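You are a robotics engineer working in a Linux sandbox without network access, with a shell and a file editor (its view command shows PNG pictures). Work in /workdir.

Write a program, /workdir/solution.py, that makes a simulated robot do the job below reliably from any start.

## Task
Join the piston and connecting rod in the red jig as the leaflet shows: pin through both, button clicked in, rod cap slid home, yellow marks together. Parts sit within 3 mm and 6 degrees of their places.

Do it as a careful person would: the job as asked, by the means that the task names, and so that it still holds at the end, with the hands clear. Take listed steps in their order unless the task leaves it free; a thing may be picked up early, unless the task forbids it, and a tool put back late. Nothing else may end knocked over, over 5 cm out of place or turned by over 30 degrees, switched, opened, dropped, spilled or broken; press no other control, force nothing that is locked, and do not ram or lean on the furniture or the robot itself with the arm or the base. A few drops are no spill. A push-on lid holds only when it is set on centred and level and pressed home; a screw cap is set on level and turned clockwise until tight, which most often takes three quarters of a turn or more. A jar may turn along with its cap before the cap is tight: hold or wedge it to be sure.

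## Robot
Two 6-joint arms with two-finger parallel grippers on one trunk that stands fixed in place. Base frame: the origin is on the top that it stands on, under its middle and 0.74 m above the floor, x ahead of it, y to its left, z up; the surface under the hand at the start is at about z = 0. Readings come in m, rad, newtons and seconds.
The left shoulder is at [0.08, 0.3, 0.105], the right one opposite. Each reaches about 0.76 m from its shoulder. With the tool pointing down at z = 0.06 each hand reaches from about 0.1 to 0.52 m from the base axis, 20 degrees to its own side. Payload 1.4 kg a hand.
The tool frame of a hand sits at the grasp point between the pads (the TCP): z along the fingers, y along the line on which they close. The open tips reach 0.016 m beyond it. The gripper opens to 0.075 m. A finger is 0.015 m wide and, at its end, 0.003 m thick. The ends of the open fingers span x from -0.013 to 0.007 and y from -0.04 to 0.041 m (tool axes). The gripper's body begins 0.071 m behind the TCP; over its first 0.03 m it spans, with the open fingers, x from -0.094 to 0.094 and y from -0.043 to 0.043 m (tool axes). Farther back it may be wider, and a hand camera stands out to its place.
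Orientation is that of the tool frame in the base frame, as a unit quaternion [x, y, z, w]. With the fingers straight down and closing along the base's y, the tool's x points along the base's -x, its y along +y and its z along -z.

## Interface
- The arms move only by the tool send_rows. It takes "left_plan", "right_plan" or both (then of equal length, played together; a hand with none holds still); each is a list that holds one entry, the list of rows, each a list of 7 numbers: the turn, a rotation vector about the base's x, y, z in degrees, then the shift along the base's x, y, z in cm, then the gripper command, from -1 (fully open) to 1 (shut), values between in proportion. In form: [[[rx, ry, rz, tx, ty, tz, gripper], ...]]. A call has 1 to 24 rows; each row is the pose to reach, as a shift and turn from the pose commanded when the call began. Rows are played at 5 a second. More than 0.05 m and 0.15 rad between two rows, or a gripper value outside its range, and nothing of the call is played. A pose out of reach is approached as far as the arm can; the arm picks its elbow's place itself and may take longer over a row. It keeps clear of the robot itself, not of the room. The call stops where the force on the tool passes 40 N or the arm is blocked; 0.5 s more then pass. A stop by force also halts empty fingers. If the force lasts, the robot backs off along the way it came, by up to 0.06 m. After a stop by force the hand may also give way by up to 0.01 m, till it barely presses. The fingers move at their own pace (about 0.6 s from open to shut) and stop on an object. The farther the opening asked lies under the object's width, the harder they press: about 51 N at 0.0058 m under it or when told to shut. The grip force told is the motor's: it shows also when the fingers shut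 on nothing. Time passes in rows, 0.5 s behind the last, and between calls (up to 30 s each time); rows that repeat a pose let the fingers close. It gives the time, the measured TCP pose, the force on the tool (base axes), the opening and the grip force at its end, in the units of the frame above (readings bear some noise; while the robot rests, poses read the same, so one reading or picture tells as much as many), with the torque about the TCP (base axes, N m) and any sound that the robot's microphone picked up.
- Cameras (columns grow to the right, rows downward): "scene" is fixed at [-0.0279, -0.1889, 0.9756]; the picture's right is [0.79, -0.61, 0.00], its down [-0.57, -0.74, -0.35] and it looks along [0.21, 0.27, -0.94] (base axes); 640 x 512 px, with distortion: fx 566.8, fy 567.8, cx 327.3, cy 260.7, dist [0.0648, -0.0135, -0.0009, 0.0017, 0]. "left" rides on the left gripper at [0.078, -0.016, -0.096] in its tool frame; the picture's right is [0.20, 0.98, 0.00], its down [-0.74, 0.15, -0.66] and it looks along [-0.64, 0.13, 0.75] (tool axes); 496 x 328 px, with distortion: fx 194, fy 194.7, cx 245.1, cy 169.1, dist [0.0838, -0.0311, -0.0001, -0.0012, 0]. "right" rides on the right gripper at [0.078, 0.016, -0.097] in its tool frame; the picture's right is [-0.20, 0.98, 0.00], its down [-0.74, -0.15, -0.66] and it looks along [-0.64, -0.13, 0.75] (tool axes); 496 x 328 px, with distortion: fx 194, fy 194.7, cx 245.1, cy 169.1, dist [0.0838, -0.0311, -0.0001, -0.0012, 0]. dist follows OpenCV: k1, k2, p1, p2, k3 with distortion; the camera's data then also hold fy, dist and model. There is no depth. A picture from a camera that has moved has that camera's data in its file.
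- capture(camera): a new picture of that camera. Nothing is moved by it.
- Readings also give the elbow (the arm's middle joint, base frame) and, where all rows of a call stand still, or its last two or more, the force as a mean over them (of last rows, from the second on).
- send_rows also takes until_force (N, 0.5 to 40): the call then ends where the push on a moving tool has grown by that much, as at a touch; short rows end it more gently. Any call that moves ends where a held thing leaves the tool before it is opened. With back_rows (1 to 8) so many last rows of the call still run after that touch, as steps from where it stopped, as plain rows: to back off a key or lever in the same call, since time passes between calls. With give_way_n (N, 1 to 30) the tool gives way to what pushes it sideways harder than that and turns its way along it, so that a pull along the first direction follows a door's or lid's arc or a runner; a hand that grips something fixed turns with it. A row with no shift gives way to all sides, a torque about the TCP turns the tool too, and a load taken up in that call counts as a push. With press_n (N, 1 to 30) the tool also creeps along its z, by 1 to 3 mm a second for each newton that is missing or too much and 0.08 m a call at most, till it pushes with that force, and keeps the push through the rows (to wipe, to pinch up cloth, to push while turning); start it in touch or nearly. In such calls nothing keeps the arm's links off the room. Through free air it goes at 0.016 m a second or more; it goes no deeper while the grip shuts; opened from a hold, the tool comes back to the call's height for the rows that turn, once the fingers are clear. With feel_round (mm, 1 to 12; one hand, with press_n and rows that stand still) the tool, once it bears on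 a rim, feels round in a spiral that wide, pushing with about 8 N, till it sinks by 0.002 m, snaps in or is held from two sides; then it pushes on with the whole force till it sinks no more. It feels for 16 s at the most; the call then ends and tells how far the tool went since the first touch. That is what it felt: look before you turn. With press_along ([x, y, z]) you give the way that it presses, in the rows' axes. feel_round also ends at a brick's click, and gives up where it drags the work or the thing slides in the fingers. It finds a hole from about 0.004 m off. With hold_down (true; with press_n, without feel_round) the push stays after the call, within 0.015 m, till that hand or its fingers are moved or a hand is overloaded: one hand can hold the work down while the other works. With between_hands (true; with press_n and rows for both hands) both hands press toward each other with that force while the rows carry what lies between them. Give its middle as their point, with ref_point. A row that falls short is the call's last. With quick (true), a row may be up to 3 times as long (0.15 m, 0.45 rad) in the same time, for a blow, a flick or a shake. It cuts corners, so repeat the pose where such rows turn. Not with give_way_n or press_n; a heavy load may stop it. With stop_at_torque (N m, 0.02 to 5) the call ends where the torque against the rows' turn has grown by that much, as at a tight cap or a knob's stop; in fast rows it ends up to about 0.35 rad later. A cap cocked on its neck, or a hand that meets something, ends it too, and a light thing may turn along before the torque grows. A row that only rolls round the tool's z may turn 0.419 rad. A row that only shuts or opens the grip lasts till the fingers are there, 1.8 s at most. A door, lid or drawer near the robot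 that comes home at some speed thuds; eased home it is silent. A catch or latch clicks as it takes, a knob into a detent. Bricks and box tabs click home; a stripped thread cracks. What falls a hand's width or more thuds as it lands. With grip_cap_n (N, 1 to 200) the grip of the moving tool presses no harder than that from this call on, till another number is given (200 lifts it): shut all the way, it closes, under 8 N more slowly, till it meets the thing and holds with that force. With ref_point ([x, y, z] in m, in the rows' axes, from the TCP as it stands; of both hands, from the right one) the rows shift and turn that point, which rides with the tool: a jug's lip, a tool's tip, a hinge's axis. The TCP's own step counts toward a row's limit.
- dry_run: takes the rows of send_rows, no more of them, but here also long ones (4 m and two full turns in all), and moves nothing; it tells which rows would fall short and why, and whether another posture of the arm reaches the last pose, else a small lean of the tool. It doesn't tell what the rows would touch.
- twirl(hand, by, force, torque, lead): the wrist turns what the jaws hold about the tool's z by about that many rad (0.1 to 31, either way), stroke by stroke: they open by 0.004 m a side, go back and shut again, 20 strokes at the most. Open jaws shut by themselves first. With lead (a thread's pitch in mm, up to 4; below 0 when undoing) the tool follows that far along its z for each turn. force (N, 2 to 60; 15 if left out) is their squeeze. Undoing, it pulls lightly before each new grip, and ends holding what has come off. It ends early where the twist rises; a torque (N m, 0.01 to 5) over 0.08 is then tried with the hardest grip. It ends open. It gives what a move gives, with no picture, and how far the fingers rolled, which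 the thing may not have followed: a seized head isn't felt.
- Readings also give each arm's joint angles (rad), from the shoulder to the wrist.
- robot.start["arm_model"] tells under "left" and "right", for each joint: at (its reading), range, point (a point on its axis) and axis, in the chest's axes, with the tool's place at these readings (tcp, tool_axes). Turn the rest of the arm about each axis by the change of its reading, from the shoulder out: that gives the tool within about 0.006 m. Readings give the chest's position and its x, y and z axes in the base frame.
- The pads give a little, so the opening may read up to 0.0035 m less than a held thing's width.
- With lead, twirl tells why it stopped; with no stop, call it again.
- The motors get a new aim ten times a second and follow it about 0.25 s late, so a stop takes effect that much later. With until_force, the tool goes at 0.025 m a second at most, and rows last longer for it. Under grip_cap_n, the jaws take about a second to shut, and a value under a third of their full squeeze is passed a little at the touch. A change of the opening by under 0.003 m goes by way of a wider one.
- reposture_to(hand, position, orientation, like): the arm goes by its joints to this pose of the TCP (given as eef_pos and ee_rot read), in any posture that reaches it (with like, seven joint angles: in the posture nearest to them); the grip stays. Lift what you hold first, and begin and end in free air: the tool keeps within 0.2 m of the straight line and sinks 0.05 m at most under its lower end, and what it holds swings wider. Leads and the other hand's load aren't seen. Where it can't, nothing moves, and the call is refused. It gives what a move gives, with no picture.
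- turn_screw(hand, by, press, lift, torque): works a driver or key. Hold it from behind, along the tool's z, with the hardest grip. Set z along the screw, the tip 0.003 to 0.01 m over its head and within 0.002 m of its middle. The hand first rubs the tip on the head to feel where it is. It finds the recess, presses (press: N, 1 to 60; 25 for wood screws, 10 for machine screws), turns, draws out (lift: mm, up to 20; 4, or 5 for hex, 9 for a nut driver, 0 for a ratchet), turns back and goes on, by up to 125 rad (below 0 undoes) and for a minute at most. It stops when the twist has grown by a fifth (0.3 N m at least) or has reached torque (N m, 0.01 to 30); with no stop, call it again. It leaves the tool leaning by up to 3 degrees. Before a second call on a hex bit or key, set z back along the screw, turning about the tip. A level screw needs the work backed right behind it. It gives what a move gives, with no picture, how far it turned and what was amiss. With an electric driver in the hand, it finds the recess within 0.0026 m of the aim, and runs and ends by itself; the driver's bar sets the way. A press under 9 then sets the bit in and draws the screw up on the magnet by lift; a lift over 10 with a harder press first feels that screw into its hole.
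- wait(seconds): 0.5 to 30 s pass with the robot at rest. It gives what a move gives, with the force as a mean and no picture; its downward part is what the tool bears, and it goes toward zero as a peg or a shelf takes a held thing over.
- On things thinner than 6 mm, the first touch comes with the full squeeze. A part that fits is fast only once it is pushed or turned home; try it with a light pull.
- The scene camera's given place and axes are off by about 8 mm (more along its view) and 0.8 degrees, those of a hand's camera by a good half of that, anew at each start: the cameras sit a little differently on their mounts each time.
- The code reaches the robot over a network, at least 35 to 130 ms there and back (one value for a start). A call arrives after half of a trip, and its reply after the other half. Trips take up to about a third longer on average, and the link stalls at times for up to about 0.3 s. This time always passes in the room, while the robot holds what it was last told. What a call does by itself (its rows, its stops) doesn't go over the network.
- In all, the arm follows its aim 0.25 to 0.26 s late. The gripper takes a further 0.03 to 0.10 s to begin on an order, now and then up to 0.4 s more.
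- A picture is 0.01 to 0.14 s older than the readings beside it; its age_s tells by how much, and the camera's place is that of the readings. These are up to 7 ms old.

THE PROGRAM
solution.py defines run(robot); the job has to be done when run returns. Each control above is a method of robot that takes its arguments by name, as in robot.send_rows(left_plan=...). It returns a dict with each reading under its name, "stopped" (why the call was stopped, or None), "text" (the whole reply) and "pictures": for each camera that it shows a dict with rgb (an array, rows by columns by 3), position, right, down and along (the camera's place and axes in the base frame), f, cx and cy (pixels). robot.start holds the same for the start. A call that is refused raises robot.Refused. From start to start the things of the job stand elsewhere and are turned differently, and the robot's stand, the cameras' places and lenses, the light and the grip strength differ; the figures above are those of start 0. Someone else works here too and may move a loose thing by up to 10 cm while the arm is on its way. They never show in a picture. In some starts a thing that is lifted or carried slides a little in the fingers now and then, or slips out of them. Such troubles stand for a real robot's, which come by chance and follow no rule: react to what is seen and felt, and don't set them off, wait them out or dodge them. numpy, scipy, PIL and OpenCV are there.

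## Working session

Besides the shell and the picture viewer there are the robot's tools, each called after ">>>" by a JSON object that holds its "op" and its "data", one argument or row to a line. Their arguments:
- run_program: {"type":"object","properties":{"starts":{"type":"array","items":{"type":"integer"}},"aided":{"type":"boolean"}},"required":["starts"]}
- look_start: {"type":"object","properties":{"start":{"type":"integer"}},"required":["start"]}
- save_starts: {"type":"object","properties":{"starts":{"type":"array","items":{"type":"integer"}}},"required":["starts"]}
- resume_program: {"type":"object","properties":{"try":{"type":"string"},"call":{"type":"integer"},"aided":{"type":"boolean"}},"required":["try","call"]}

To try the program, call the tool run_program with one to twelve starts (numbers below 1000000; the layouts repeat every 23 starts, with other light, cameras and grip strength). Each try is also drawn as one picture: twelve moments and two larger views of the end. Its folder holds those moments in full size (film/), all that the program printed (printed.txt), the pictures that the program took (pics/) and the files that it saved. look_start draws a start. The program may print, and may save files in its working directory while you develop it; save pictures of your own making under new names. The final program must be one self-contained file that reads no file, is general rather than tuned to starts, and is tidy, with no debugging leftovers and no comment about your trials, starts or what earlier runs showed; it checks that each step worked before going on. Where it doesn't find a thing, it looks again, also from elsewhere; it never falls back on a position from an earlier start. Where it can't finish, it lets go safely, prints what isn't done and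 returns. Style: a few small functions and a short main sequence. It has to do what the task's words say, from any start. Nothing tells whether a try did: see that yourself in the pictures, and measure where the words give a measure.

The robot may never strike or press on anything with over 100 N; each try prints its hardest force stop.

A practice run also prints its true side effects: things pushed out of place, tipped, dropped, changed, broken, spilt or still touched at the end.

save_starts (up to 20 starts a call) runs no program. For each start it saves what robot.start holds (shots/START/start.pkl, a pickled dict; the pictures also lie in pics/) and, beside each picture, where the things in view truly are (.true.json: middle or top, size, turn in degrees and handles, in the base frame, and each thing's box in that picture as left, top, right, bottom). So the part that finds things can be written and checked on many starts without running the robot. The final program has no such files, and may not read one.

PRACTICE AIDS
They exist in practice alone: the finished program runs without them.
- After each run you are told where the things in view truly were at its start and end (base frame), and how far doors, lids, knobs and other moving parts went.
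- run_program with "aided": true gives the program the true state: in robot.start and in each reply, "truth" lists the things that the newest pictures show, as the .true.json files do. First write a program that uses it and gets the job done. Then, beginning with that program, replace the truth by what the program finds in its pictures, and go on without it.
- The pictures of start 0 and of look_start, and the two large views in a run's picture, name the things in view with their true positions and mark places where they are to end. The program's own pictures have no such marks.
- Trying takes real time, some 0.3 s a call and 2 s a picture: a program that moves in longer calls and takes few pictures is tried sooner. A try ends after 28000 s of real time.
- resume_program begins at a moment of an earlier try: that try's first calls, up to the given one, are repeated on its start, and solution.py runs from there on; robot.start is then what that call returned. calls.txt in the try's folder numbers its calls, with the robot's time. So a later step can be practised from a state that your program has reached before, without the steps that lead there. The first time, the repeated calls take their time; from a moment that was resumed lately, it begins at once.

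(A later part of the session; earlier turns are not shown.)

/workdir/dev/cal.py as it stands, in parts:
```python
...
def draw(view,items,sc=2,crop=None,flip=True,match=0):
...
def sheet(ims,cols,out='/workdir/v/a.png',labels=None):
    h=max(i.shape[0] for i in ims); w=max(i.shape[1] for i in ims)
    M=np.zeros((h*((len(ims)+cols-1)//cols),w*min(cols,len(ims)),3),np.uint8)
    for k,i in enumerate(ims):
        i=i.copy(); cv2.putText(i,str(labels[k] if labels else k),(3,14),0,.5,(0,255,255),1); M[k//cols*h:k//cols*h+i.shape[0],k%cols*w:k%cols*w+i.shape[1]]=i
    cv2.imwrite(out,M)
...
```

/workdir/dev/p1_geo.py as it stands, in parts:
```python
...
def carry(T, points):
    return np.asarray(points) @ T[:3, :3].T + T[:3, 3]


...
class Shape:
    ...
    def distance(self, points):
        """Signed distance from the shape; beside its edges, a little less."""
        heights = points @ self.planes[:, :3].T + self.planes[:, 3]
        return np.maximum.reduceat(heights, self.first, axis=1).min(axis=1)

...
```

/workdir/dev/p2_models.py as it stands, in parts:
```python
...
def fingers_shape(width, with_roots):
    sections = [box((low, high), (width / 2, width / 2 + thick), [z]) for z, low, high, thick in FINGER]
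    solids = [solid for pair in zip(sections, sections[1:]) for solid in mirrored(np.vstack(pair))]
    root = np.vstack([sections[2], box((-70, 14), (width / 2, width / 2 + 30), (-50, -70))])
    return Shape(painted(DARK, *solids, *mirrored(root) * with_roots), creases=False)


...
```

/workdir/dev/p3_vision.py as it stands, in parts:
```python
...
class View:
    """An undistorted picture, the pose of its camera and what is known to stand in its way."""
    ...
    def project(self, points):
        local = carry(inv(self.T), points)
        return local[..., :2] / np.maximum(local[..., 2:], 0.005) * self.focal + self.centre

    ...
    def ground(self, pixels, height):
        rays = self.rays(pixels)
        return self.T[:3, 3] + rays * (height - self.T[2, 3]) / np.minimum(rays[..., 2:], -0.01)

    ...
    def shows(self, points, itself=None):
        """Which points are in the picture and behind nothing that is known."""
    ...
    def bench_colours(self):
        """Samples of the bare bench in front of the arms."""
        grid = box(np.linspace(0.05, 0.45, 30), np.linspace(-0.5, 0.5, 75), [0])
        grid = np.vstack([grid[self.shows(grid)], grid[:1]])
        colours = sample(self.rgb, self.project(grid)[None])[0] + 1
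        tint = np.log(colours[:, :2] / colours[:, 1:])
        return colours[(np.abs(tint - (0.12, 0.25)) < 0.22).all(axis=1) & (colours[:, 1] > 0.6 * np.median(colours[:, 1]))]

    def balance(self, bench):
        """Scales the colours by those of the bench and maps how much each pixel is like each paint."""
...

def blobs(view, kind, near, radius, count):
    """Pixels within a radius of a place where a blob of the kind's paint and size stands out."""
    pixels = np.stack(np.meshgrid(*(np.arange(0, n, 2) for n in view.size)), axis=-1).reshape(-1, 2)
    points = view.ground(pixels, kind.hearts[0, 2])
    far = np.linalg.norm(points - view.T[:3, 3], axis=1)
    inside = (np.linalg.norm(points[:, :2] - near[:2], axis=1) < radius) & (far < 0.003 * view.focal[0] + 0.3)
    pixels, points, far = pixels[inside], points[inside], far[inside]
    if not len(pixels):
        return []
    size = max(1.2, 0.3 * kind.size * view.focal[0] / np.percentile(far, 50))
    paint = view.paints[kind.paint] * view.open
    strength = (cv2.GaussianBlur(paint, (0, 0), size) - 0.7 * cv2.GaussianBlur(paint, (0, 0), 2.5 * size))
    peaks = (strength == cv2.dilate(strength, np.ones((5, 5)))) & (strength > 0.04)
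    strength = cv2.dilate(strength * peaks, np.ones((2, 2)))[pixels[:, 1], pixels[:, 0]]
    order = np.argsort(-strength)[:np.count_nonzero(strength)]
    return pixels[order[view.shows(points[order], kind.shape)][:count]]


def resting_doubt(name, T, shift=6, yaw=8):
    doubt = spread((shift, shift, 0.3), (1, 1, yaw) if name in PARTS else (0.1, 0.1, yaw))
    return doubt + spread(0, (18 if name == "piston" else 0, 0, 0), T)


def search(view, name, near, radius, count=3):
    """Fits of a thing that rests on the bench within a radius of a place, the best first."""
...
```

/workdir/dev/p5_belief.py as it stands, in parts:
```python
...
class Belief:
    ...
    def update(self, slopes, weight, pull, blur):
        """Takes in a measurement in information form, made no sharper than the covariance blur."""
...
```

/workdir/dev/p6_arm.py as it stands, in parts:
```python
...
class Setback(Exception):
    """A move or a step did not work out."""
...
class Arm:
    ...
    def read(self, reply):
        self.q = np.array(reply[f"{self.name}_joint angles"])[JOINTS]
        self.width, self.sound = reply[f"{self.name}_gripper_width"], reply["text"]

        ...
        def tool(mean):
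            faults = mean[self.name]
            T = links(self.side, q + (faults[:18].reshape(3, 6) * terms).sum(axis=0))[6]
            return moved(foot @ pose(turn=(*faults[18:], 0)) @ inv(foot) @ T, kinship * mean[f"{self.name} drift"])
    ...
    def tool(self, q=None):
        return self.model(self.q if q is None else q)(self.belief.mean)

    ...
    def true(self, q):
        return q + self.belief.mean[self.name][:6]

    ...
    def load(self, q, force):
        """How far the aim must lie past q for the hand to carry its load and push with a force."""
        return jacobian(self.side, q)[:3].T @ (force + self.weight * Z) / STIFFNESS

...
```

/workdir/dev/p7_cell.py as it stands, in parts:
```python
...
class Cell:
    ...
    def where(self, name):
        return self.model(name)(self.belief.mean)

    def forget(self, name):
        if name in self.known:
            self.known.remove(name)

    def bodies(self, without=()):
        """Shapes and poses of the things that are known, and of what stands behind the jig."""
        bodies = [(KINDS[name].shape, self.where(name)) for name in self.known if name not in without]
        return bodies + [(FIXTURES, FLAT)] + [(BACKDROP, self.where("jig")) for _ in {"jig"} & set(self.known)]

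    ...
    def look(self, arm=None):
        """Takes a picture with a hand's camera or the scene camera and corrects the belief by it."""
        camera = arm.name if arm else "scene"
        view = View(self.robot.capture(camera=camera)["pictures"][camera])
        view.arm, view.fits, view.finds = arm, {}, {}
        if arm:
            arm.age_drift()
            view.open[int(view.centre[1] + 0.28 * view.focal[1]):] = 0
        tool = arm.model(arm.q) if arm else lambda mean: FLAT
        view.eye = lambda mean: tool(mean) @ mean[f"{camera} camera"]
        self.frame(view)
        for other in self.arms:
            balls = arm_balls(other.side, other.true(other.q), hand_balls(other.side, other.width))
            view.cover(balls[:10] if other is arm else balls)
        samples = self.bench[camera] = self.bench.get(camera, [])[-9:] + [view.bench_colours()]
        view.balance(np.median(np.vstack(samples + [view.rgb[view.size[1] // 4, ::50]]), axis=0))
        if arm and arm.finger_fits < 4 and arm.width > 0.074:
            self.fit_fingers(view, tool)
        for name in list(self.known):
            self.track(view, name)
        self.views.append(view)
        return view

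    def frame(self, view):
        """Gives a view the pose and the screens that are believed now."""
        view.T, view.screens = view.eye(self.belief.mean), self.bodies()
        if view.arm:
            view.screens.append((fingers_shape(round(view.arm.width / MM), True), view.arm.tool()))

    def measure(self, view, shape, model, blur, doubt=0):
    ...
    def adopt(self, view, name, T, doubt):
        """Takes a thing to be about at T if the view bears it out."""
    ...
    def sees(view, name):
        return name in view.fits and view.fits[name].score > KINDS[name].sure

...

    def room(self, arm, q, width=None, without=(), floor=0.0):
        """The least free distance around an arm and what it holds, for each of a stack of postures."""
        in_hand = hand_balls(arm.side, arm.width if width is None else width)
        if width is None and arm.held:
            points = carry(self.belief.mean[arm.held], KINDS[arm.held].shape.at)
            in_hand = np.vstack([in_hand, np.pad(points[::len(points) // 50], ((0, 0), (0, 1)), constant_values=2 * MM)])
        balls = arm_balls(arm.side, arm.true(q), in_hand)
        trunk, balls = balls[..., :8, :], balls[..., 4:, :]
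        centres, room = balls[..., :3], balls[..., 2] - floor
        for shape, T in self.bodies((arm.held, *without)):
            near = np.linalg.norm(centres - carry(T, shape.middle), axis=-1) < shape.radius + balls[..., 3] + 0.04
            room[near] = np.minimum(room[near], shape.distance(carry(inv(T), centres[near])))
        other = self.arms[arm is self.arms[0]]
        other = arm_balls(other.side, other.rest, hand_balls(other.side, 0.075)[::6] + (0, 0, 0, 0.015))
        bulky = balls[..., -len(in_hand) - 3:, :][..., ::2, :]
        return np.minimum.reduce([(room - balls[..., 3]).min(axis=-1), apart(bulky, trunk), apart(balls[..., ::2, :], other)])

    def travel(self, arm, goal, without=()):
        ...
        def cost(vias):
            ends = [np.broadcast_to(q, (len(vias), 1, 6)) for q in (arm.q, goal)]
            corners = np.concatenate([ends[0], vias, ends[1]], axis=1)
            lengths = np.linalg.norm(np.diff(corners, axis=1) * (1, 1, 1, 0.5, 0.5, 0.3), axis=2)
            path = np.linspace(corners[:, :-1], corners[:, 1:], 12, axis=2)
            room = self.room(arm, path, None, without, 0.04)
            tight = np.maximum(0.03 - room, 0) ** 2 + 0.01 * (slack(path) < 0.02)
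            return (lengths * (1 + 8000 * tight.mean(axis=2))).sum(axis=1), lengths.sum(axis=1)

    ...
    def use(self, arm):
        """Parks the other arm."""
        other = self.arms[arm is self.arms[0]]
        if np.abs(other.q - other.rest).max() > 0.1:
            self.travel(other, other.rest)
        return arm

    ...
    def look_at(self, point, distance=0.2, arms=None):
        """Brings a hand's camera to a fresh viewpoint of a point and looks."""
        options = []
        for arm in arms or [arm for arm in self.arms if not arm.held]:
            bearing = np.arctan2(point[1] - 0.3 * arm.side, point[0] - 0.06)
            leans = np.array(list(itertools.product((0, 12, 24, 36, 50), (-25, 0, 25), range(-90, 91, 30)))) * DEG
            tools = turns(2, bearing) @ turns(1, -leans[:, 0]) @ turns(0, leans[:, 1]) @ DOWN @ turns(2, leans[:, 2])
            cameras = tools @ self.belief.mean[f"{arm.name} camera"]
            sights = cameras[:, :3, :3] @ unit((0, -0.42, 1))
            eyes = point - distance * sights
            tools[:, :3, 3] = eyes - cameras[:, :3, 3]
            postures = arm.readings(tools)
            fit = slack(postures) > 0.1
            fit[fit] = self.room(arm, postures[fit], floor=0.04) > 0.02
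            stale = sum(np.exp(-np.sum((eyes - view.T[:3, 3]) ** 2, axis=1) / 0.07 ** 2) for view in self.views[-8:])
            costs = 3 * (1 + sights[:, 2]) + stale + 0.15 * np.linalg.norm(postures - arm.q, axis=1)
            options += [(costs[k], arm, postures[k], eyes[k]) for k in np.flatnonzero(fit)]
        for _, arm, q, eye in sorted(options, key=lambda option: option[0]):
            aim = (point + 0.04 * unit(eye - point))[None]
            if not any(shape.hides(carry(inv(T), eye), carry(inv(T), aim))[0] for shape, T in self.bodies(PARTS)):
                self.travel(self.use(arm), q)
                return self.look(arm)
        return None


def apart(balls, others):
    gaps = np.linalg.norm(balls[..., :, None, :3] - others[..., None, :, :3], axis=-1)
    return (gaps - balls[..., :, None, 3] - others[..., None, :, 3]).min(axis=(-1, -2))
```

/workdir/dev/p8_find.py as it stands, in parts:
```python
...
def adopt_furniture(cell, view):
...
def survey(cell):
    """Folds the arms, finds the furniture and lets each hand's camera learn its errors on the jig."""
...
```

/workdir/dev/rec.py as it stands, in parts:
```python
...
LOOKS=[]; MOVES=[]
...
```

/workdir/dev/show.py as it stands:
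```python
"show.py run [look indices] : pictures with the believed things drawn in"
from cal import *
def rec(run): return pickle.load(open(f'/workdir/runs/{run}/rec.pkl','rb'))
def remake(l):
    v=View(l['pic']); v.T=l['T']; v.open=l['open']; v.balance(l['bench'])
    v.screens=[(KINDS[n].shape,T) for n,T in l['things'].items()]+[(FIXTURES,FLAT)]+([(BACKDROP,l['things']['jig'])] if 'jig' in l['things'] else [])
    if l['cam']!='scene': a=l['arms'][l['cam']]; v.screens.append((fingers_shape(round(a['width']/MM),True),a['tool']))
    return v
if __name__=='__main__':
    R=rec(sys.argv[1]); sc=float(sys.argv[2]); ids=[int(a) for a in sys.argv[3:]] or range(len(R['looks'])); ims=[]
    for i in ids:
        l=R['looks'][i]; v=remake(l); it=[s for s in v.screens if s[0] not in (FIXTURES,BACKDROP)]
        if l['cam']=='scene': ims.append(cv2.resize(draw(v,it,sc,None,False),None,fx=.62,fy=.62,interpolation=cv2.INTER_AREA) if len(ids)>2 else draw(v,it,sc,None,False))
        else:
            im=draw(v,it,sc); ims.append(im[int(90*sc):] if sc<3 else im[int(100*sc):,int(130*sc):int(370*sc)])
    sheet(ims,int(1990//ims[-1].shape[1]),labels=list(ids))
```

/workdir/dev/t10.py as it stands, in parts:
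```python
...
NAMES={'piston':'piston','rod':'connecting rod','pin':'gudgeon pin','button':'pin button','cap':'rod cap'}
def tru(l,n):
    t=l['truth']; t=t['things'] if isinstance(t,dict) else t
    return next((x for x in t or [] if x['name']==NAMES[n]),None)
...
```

View /workdir/v/a.png

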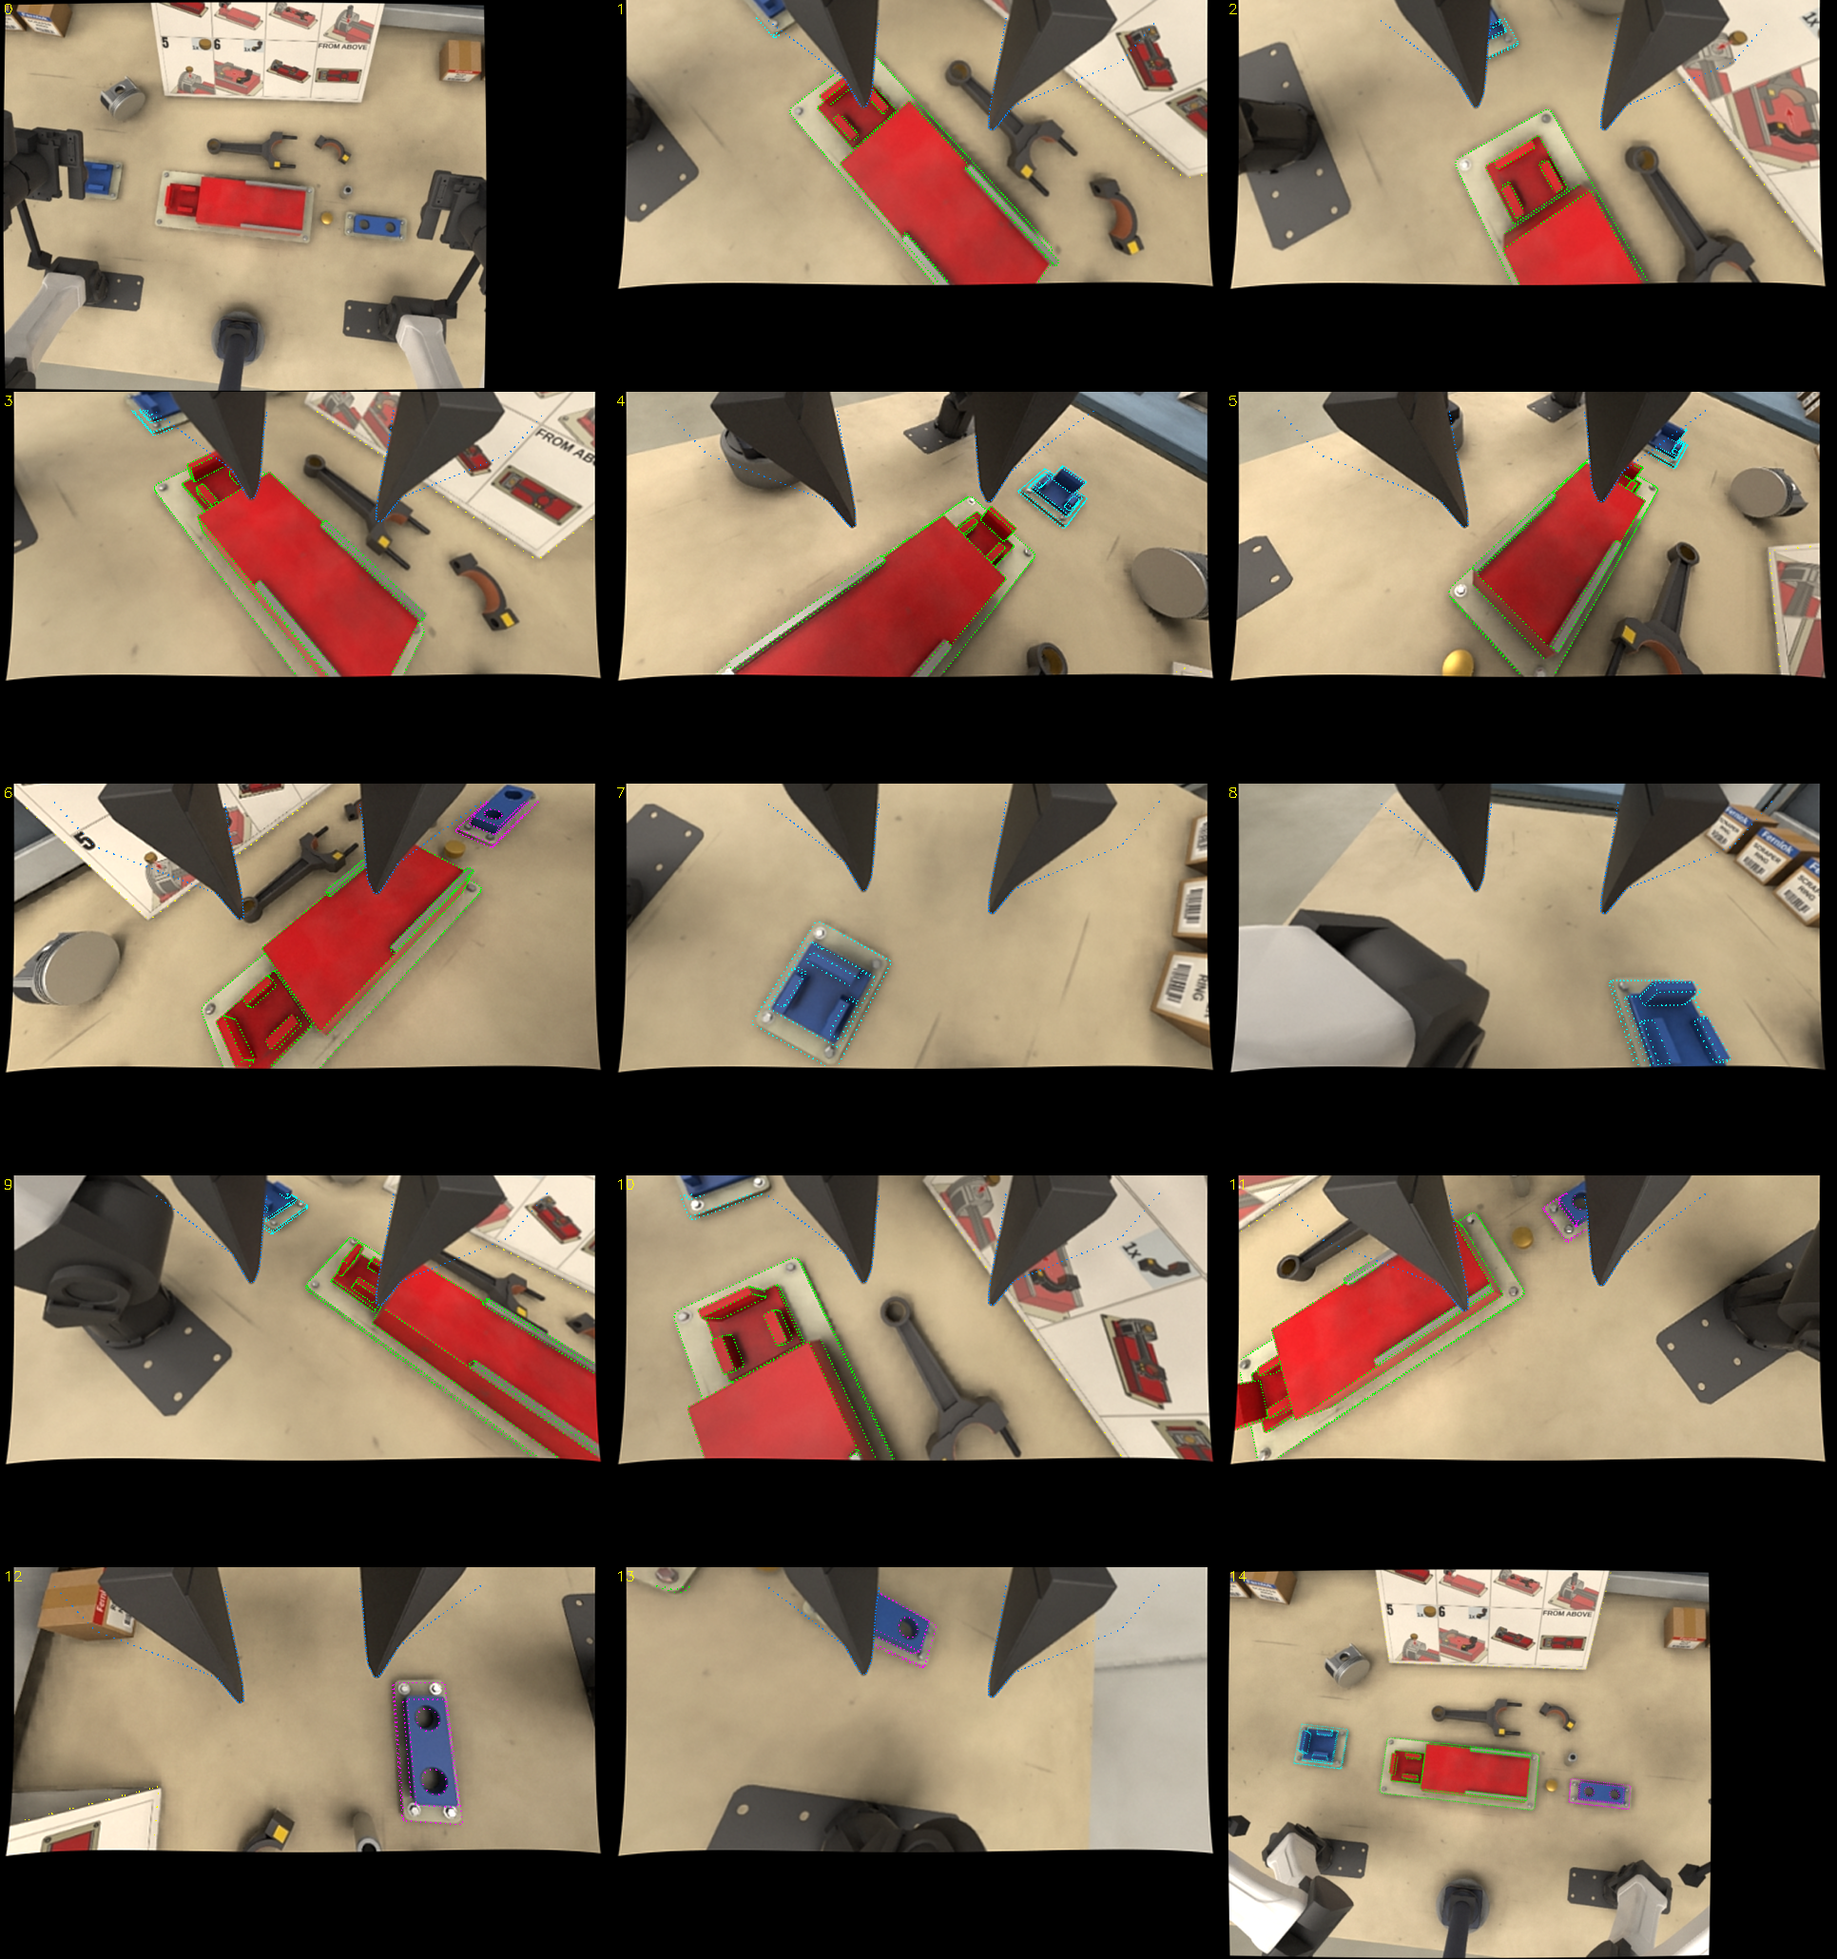

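```bash
cd /workdir/dev; cat > t11.py <<'E'
from t10 import *
ims=[]
for run,i in (('013_start12',14),('013_start12',0),('013_start9',-1),('013_start12',11),('013_start12',12)):
    R=rec(run); l=R['looks'][i]; v=remake(l); t=tru(l,'pin'); 
    if not t: continue
    c=np.array(t['centre']); k=KINDS['pin']
    B=blobs(v,k,c,.03,3); print(run,i,t['centre'],t['tilt'],v.project(c[None]),B, len(blobs(v,k,c,.6,99)),[n for n,b in enumerate(blobs(v,k,c,.6,99)) if len(B) and (b==B[0]).all()])
    F=search(v,'pin',c,.03); print([(round(f.score,2),round(f.shown,2),round(f.surprise),(f.T[:3,3]-c).round(3),f.T[2,2].round(1)) for f in F])
    ims.append(draw(v,[(k.shape,f.T) for f in F[:1]],8,(c,22),False))
    p=v.project(c[None])[0].round().astype(int)
    for paint in (STEEL,METAL):
        m=np.pad(v.paints[paint],30)[p[1]+8:p[1]+52,p[0]+8:p[0]+52]; ims.append(cv2.cvtColor(cv2.resize((m*255).astype(np.uint8),None,fx=8,fy=8,interpolation=0),cv2.COLOR_GRAY2BGR))
sheet(ims,6)
E
python t11.py
```

```text
013_start12 14 [0.304, -0.181, 0.024] 0 [[452.762 251.65 ]] [[454 248]] 63 [3]
[(np.float64(0.64), 1.0, 0, array([0.001, 0.003, 0.   ]), np.float64(1.0))]
013_start12 0 [0.304, -0.181, 0.024] 0 [[449.319 250.308]] [[454 248]] 99 [5]
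[(np.float64(0.66), 1.0, 0, array([-0.   , -0.002,  0.   ]), np.float64(1.0))]
013_start9 -1 [0.409, -0.291, 0.009] 90 [[419.095 251.357]] [[426 258]
 [434 238]] 99 [13]
[(np.float64(0.52), 0.75, 0, array([ 0.04 , -0.034,  0.001]), np.float64(0.0)), (np.float64(0.47), 0.88, 0, array([-0.021, -0.005,  0.   ]), np.float64(0.0))]
013_start12 11 [0.304, -0.181, 0.024] 0 [[253.037 233.66 ]] [] 25 []
[]
013_start12 12 [0.304, -0.181, 0.024] 0 [[197.868  22.294]] [[198  14]
 [210  36]] 22 [4]
[(np.float64(0.71), 0.68, 0, array([ 0.001,  0.002, -0.   ]), np.float64(1.0)), (np.float64(0.18), 1.0, 0, array([ 0.004, -0.012, -0.015]), np.float64(-0.0))]
```

View /workdir/v/a.png

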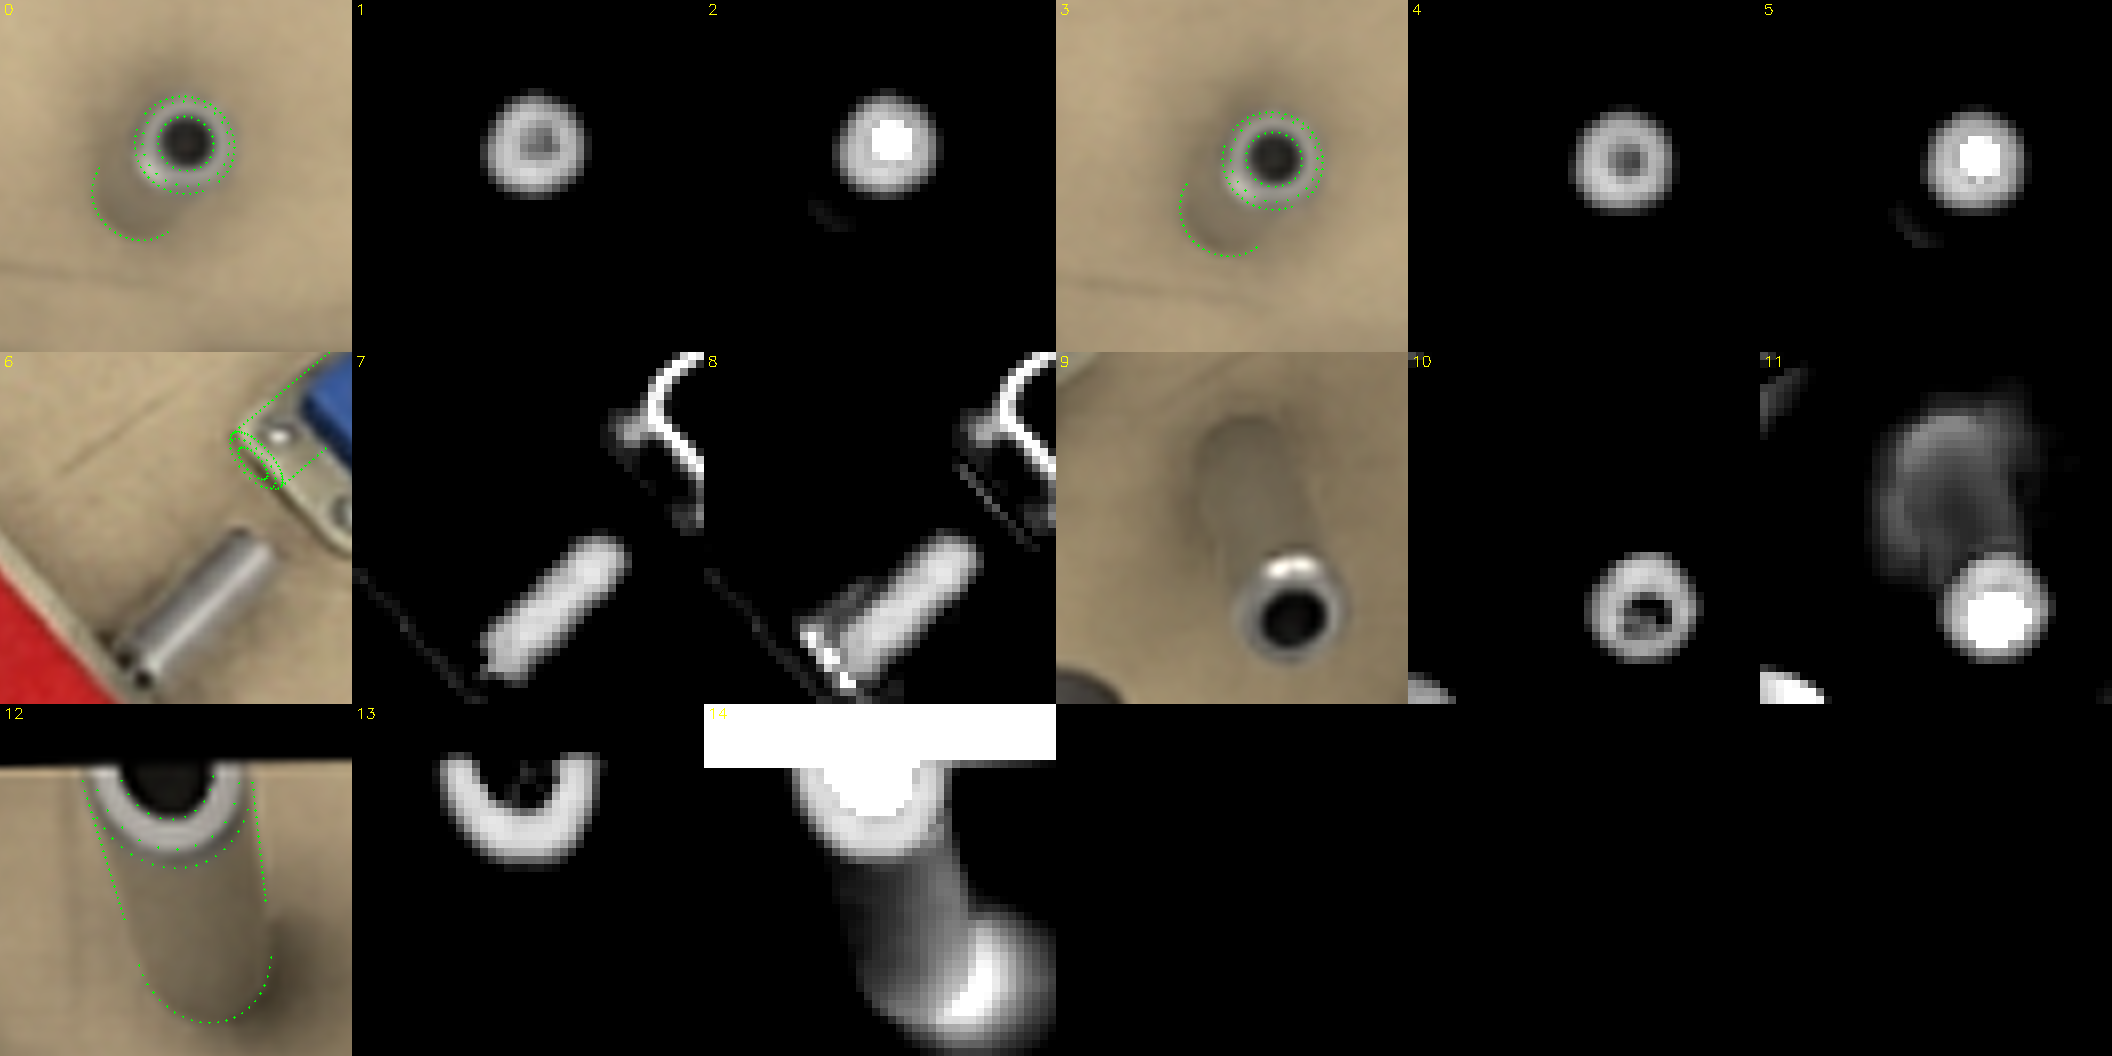

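```bash
cd /workdir/dev; cat > t12.py <<'E'
from t10 import *
out=[]
for s in range(23):
    st=pickle.load(open(f'/workdir/shots/{s}/start.pkl','rb')); v=View(st['pictures']['scene']); v.balance(np.median(v.bench_colours(),axis=0))
    F=search(v,'jig',np.array([.3,0,0]),.45,2); J=F[0].T if F else None
    t={}
    for c in ('scene','left','right'):
        t.update({x['name']:x for x in json.load(open(f'/workdir/shots/{s}/pics/000_{c}.true.json'))['things']})
    seat=carry(J,[-.031,0,0]); big=carry(J,[.14,0,0]); d=lambda p,sd:np.hypot(p[0]-.06,p[1]-.3*sd)
    print(s,f'{F[0].score:.2f} seat {seat[:2].round(2)} L{d(seat,1):.2f} R{d(seat,-1):.2f} big L{d(big,1):.2f} R{d(big,-1):.2f}',' '.join(f"{n[:3]}({carry(inv(J),t[N]['centre'])[0]*100:.0f},{carry(inv(J),t[N]['centre'])[1]*100:.0f})L{d(t[N]['centre'],1)*100:.0f}R{d(t[N]['centre'],-1)*100:.0f}" if N in t else n+'?' for n,N in NAMES.items()))
E
python t12.py
```

```text
0 0.43 seat [0.2  0.16] L0.20 R0.48 big L0.34 R0.32 pis(-25,10)L25R72 rod(-6,12)L29R56 pin(25,9)L48R30 but(16,7)L39R35 cap(33,6)L54R23
1 0.60 seat [0.24 0.16] L0.23 R0.50 big L0.36 R0.34 pis(-9,14)L33R62 rod(13,14)L44R44 pin(10,9)L39R43 but(46,1)L66R20 cap(38,9)L61R28
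2 0.40 seat [ 0.2 -0.1] L0.43 R0.25 big L0.27 R0.40 pis(27,-7)L23R54 rod(6,-14)L42R41 pin(-30,-12)L72R27 but(0,-7)L42R32 cap(1,9)L36R25
3 0.48 seat [0.26 0.13] L0.27 R0.47 big L0.40 R0.33 pis(-8,-2)L22R51 rod(-1,12)L38R52 pin(48,4)L73R26 but(27,10)L57R33 cap(22,-15)L43R18
4 0.49 seat [0.25 0.23] L0.21 R0.56 big L0.31 R0.40 pis(5,-10)L18R45 rod(5,11)L35R54 pin(38,-10)L49R15 but(44,7)L60R27 cap(25,-8)L37R27
5 0.28 seat [0.26 0.04] L0.33 R0.39 big L0.23 R0.55 pis(27,-3)L25R68 rod(-5,-10)L42R43 pin(-28,-8)L58R28 but(-25,6)L50R17 cap(-22,-8)L53R30
6 0.52 seat [0.26 0.13] L0.26 R0.48 big L0.39 R0.33 pis(-13,-9)L13R55 rod(2,11)L38R50 pin(48,12)L75R33 but(39,9)L65R29 cap(18,-14)L38R23
7 0.43 seat [0.24 0.27] L0.18 R0.60 big L0.27 R0.44 pis(-19,13)L33R79 rod(13,12)L36R51 pin(31,-20)L37R23 but(13,-5)L24R42 cap(49,1)L59R20
8 0.54 seat [0.24 0.12] L0.25 R0.46 big L0.39 R0.31 pis(-31,7)L28R75 rod(13,13)L46R40 pin(24,-16)L44R16 but(35,9)L62R27 cap(25,-1)L49R22
9 0.71 seat [ 0.19 -0.07] L0.39 R0.27 big L0.55 R0.28 pis(-25,11)L15R46 rod(-8,12)L31R39 pin(28,-0)L69R35 but(11,11)L50R38 cap(38,16)L77R54
10 0.54 seat [0.25 0.12] L0.26 R0.46 big L0.40 R0.31 pis(-21,11)L29R67 rod(5,-10)L28R35 pin(5,9)L38R44 but(26,17)L59R38 cap(35,16)L67R36
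11 0.33 seat [0.26 0.1 ] L0.28 R0.45 big L0.42 R0.31 pis(-26,9)L29R69 rod(16,9)L48R37 pin(33,8)L63R29 but(24,17)L60R40 cap(28,-6)L53R18
12 0.27 seat [0.26 0.12] L0.27 R0.47 big L0.40 R0.32 pis(-16,15)L34R65 rod(8,12)L43R45 pin(27,4)L54R27 but(24,-1)L49R24 cap(25,13)L56R37
13 0.50 seat [ 0.22 -0.05] L0.39 R0.29 big L0.55 R0.18 pis(-8,-7)L32R30 rod(3,16)L52R37 pin(40,-3)L79R23 but(43,-7)L82R23 cap(34,18)L80R36
14 0.46 seat [0.27 0.11] L0.28 R0.46 big L0.41 R0.32 pis(-33,3)L27R76 rod(-14,8)L30R59 pin(16,10)L49R37 but(8,-9)L32R33 cap(34,13)L65R34
15 0.43 seat [0.14 0.17] L0.15 R0.47 big L0.32 R0.31 pis(-20,12)L19R66 rod(13,14)L37R38 pin(33,-14)L50R12 but(30,2)L48R17 cap(32,11)L52R23
16 0.48 seat [0.26 0.25] L0.21 R0.58 big L0.30 R0.43 pis(-26,8)L34R83 rod(1,12)L33R60 pin(23,-13)L32R30 but(41,-9)L50R16 cap(21,17)L47R48
17 0.43 seat [0.25 0.2 ] L0.21 R0.53 big L0.33 R0.38 pis(-34,8)L34R85 rod(-7,12)L31R62 pin(9,-8)L25R39 but(20,-9)L35R29 cap(36,-7)L51R16
18 0.47 seat [0.26 0.15] L0.25 R0.50 big L0.38 R0.35 pis(-18,-10)L10R61 rod(13,10)L43R41 pin(35,13)L62R33 but(41,-7)L60R13 cap(27,-7)L46R20
19 0.49 seat [0.26 0.17] L0.24 R0.51 big L0.36 R0.36 pis(-3,-11)L16R48 rod(12,12)L43R46 pin(39,7)L62R27 but(28,5)L51R30 cap(34,10)L58R32
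20 0.66 seat [ 0.31 -0.15] L0.51 R0.29 big L0.68 R0.37 pis(-15,-9)L43R20 rod(-9,8)L43R36 pin(42,-16)L99R53 but(19,-8)L74R35 cap(27,4)L80R49
21 0.24 seat [0.38 0.2 ] L0.34 R0.59 big L0.33 R0.74 pis(20,0)L35R80 rod(-10,2)L35R53 pin(-25,22)L33R30 but(-7,20)L18R47 cap(-14,31)L21R39
22 0.54 seat [0.25 0.13] L0.25 R0.47 big L0.39 R0.32 pis(-30,9)L29R75 rod(6,12)L41R45 pin(35,14)L64R33 but(17,-6)L40R26 cap(20,-17)L40R20
```

```bash
cd /workdir/dev; python - <<'E'
import re
s=open('p3_vision.py').read()
old=s[s.index('def blobs('):s.index('def resting_doubt')]
new='''def blobs(view, kind, near, radius, count):
    """Pixels within a radius of a place where a blob of the kind's paint and size stands out on the bench."""
    grid = np.stack(np.meshgrid(*(np.arange(0, n, 2) for n in view.size)), axis=-1)
    points = view.ground(grid, kind.hearts[0, 2])
    far = np.linalg.norm(points - view.T[:3, 3], axis=2)
    inside = (np.linalg.norm(points[..., :2] - near[:2], axis=2) < radius) & (far < 0.003 * view.focal[0] + 0.3)
    if not inside.any():
        return []
    bare = np.ones(inside.shape, np.float32)
    bare[inside] = view.shows(view.ground(grid[inside], 0), kind.shape)
    bare = cv2.resize(cv2.erode(bare, np.ones((3, 3))), tuple(view.size))
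    size = max(1.2, 0.3 * kind.size * view.focal[0] / np.median(far[inside]))
    paint = view.paints[kind.paint] * view.open * (0.35 + 0.65 * bare)
    strength = cv2.GaussianBlur(paint, (0, 0), size) - 0.7 * cv2.GaussianBlur(paint, (0, 0), 2.5 * size)
    peaks = (strength == cv2.dilate(strength, np.ones((5, 5)))) & (strength > 0.03)
    strength = cv2.dilate(strength * peaks, np.ones((2, 2)))[::2, ::2][inside]
    order = np.argsort(-strength)[:np.count_nonzero(strength)]
    return grid[inside][order[view.shows(points[inside][order], kind.shape)][:count]]


'''
open('p3_vision.py','w').write(s.replace(old,new))
s=open('p7_cell.py').read()
s=s.replace('''        view.T, view.screens = view.eye(self.belief.mean), self.bodies()
        if view.arm:
            view.screens.append((fingers_shape(round(view.arm.width / MM), True), view.arm.tool()))
''','''        view.T = view.eye(self.belief.mean)
        view.fingers = [(fingers_shape(round(view.arm.width / MM), True), view.arm.tool())] if view.arm else []
        view.screens = self.bodies() + view.fingers
''')
s=s.replace("        self.views.append(view)\n","        self.views = self.views[-15:] + [view]\n")
s=s.replace("self.room(arm, path, None, without, 0.04)","self.room(arm, path, None, without, self.floor())")
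s=s.replace("self.room(arm, postures[fit], floor=0.04) > 0.02","self.room(arm, postures[fit], floor=self.floor()) > 0.02")
s=s.replace('''    def room(self''','''    def floor(self):
        """The height under which something unknown may stand."""
        return 0.04 if "piston" in self.known else 0.07

    def room(self''')
open('p7_cell.py','w').write(s)
s=open('p8_find.py').read()
s+='''

def stands_free(cell, name, T):
    points = carry(T, KINDS[name].shape.at[::5])
    depth = np.min([shape.distance(carry(inv(B), points)) for shape, B in cell.bodies()], axis=0)
    return np.mean(depth < -2 * MM) < 0.12


def sightings(cell, name):
    """Where the recent pictures may show a part, as fits, the best first."""
    for view in cell.views:
        if name not in view.finds:
            view.screens = cell.bodies() + view.fingers
            view.finds[name] = search(view, name, carry(cell.where("jig"), (0.07, 0, 0)), 0.6, 4)
    fits = [fit for view in cell.views for fit in view.finds[name] if fit.merit > KINDS[name].sure - 0.15]
    fits = [fit for fit in fits if stands_free(cell, name, fit.T)]
    places = np.array([fit.T[:3, 3] for fit in fits])

    def support(fit):
        return fit.merit + 0.05 * min(np.sum(np.linalg.norm(places - fit.T[:3, 3], axis=1) < 0.02), 4)
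    return sorted(fits, key=support, reverse=True)


def confirm(cell, name, T):
    """Looks closely for a part about at T, and again from elsewhere if that leaves doubt."""
    kind = KINDS[name]
    middle = carry(T, kind.shape.middle)
    view = cell.look_at(middle, 0.17 + 0.5 * kind.shape.radius)
    fits = search(view, name, middle, 0.05 + kind.shape.radius) if view else []
    for fit in [fit for fit in fits if stands_free(cell, name, fit.T)][:1]:
        if cell.adopt(view, name, fit.T, resting_doubt(name, fit.T, 10, 10)) and view.fits[name].merit < kind.sure + 0.2:
            if not cell.inspect(name):
                cell.forget(name)
    return name in cell.known


def find(cell, name):
    """Finds a part in the recent pictures, or else in new ones from all over the bench."""
    spots = [(x, y, 0) for _ in range(2) for x in (0.3, -0.25, 0.1, 0.45, -0.07) for y in (0.11, -0.11)]
    tried = []
    while True:
        fits = [fit for fit in sightings(cell, name)
                if sum(np.linalg.norm(fit.T[:3, 3] - place) < 0.03 for place in tried) < 1 + (len(spots) < 10)]
        if fits and (fits[0].merit > KINDS[name].sure or len(tried) < 6 - len(spots) // 4):
            tried.append(fits[0].T[:3, 3])
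            if confirm(cell, name, fits[0].T):
                return
        elif spots:
            cell.look_at(carry(cell.where("jig"), spots.pop(0)), 0.26)
        else:
            raise Setback(f"the {name} is nowhere to be seen")


def find_parts(cell):
    for arm in cell.arms:
        cell.use(arm)
    adopt_furniture(cell, cell.look())
    for name in ("rod", "cap", "button", "piston", "pin"):
        find(cell, name)
'''
open('p8_find.py','w').write(s)
s=open('p7_cell.py').read()
s=s.replace('''        return None


def apart''','''        return None

    def inspect(self, name, arms=None):
        """Looks at a known thing from a fresh viewpoint; tells whether it is seen where it is believed."""
        shape = KINDS[name].shape
        view = self.look_at(carry(self.where(name), shape.middle), 0.17 + 0.5 * shape.radius, arms)
        return bool(view) and self.sees(view, name)


def apart''')
open('p7_cell.py','w').write(s)
E
cat > ../solution.py <<'E'
import sys; sys.path.insert(0,'/workdir/dev')
from rec import *
@guarded
def run(robot):
    cell=Cell(robot); survey(cell); find_parts(cell)
    for a in cell.arms: cell.use(a)
    cell.look(); print(len(LOOKS),round(time.process_time()))
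E
python t10.py 013_start9 | tail -9
```

```text
 6 r | pis* | rod* | pin* 0.30/0.6X | but* 0.63/0.9e14 0.35/1.0X | cap*  4s
 7 r | pis* 0.32/1.0e10 | rod* 0.36/0.4e13 | pin* 0.28/1.0X | but* 0.40/1.0X | cap*  3s
 8 l | pis* | rod* | pin* | but* | cap*  2s
 9 r | pis* | rod* | pin* 0.41/0.7X 0.40/1.0X | but* 0.67/0.6e24 | cap* 0.33/0.6X 0.30/0.4X  4s
10 r | pis* | rod* | pin* 0.29/0.8X 0.29/0.8X | but* 0.67/1.0e16 | cap*  3s
11 r | pis* | rod* | pin* 0.47/0.9e24 0.34/0.7X | but* | cap*  2s
12 r | pis* | rod* | pin* 0.30/1.0X 0.28/1.0X | but* 0.40/1.0X | cap* 0.54/1.0e23  3s
13 r | pis* | rod* | pin* | but* | cap*  0s
14 s | pis* 0.55/1.0e11 0.34/0.5X | rod* 0.74/1.0e15 | pin* 0.52/1.0X 0.47/1.0X | but* 0.79/1.0e19 0.59/1.0X | cap* 0.63/1.0e24 0.35/1.0X  5s
```

>>> {"op": "run_program", "data": {
  "starts": [9,1,5,21],
  "aided": true
}}

```text
start 9: the program ran to its end; ended at 211 s after 75 calls; force stops 0; side effects: none; picture: runs/014_start9/film.png
truly, at the start (base frame, m): piston middle [0.12, 0.161, 0.038], turned -63.0 degrees; connecting rod middle [0.246, 0.047, 0.01], turned 134.0 degrees; gudgeon pin middle [0.409, -0.291, 0.009], turned -127.0 degrees; rod cap middle [0.602, -0.25, 0.01], turned 165.0 degrees; pin button middle [0.376, -0.092, 0.008], turned 80.0 degrees; scraper ring carton middle [0.236, 0.433, 0.04], turned -51.0 degrees; leaflet middle [0.485, 0.104, 0.133], turned -37.0 degrees; scraper ring carton middle [0.17, 0.498, 0.04], turned -41.0 degrees
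truly, at the end (base frame, m): piston middle [0.12, 0.161, 0.038], turned -63.0 degrees; connecting rod middle [0.246, 0.047, 0.01], turned 134.0 degrees; rod cap middle [0.602, -0.25, 0.01], turned 165.0 degrees; pin button middle [0.376, -0.092, 0.008], turned 80.0 degrees; scraper ring carton middle [0.236, 0.433, 0.04], turned -51.0 degrees; scraper ring carton middle [0.17, 0.498, 0.04], turned -41.0 degrees; scraper ring carton middle [0.103, 0.562, 0.04], turned -42.0 degrees; leaflet middle [0.485, 0.104, 0.133], turned -37.0 degrees
EXC Setback('the rod is nowhere to be seen')

start 1: the program ran to its end; ended at 190 s after 62 calls; force stops 0; side effects: none; picture: runs/014_start1/film.png
truly, at the start (base frame, m): piston middle [0.383, 0.226, 0.038], turned 93.0 degrees; connecting rod middle [0.384, -0.002, 0.01], turned -93.0 degrees; gudgeon pin middle [0.337, 0.027, 0.009], turned 90.0 degrees; rod cap middle [0.336, -0.246, 0.01], turned 0.0 degrees; pin button middle [0.261, -0.326, 0.012], turned 1.0 degrees; rod nut carton middle [0.613, -0.399, 0.027], turned -88.0 degrees; leaflet middle [0.545, 0.022, 0.133], turned -89.0 degrees; scraper ring carton middle [0.623, 0.489, 0.04], turned -96.0 degrees; rod nut carton middle [0.624, -0.487, 0.027], turned -87.0 degrees; rod nut carton middle [0.608, -0.575, 0.027], turned -86.0 degrees; scraper ring carton middle [0.623, 0.582, 0.04], turned -86.0 degrees; scraper ring carton middle [0.62, 0.675, 0.04], turned -87.0 degrees
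truly, at the end (base frame, m): piston middle [0.383, 0.226, 0.038], turned 93.0 degrees; connecting rod middle [0.384, -0.002, 0.01], turned -93.0 degrees; gudgeon pin middle [0.337, 0.027, 0.009], turned 90.0 degrees; rod cap middle [0.336, -0.246, 0.01], turned 0.0 degrees; pin button middle [0.261, -0.326, 0.012], turned 1.0 degrees; leaflet middle [0.545, 0.022, 0.133], turned -89.0 degrees
EXC Setback('the right arm was held up: out of reach')

start 5: the program ran to its end; ended at 333 s after 109 calls; force stops 0; side effects: none; picture: runs/014_start5/film.png
truly, at the start (base frame, m): piston middle [0.311, 0.329, 0.038], turned 171.0 degrees; connecting rod middle [0.361, 0.013, 0.01], turned -98.0 degrees; gudgeon pin middle [0.323, -0.218, 0.024], turned 25.0 degrees; rod cap middle [0.325, -0.159, 0.01], turned -119.0 degrees; pin button middle [0.187, -0.181, 0.008], turned 31.0 degrees; leaflet middle [0.585, 0.149, 0.133], turned -95.0 degrees; rod nut carton middle [0.613, -0.299, 0.027], turned -88.0 degrees; rod nut carton middle [0.624, -0.387, 0.027], turned -87.0 degrees; scraper ring carton middle [0.623, 0.589, 0.04], turned -96.0 degrees
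truly, at the end (base frame, m): piston middle [0.311, 0.329, 0.038], turned 171.0 degrees; connecting rod middle [0.361, 0.013, 0.01], turned -98.0 degrees; gudgeon pin middle [0.323, -0.218, 0.024], turned 25.0 degrees; rod cap middle [0.325, -0.159, 0.01], turned -119.0 degrees; pin button middle [0.187, -0.181, 0.008], turned 31.0 degrees; leaflet middle [0.585, 0.149, 0.133], turned -95.0 degrees; rod nut carton middle [0.613, -0.299, 0.027], turned -88.0 degrees; rod nut carton middle [0.624, -0.387, 0.027], turned -87.0 degrees
EXC Setback('the cap is nowhere to be seen')

start 21: the program ran to its end; ended at 243 s after 84 calls; force stops 0; side effects: none; picture: runs/014_start21/film.png
truly, at the start (base frame, m): piston middle [0.382, 0.431, 0.038], turned -150.0 degrees; connecting rod middle [0.363, 0.13, 0.01], turned -125.0 degrees; gudgeon pin middle [0.155, -0.015, 0.024], turned 87.0 degrees; rod cap middle [0.071, 0.094, 0.01], turned 125.0 degrees; pin button middle [0.177, 0.158, 0.008], turned 30.0 degrees; rod nut carton middle [0.293, -0.291, 0.027], turned -133.0 degrees; rod nut carton middle [0.238, -0.361, 0.027], turned -132.0 degrees; rod nut carton middle [0.165, -0.412, 0.027], turned -131.0 degrees; leaflet middle [0.623, 0.084, 0.133], turned -139.0 degrees
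truly, at the end (base frame, m): piston middle [0.382, 0.431, 0.038], turned -150.0 degrees; connecting rod middle [0.363, 0.13, 0.01], turned -125.0 degrees; gudgeon pin middle [0.155, -0.015, 0.024], turned 87.0 degrees; rod cap middle [0.071, 0.094, 0.01], turned 125.0 degrees; pin button middle [0.177, 0.158, 0.008], turned 30.0 degrees; rod nut carton middle [0.293, -0.291, 0.027], turned -133.0 degrees; rod nut carton middle [0.238, -0.361, 0.027], turned -132.0 degrees; rod nut carton middle [0.165, -0.412, 0.027], turned -131.0 degrees
EXC Setback('the rod is nowhere to be seen')
```

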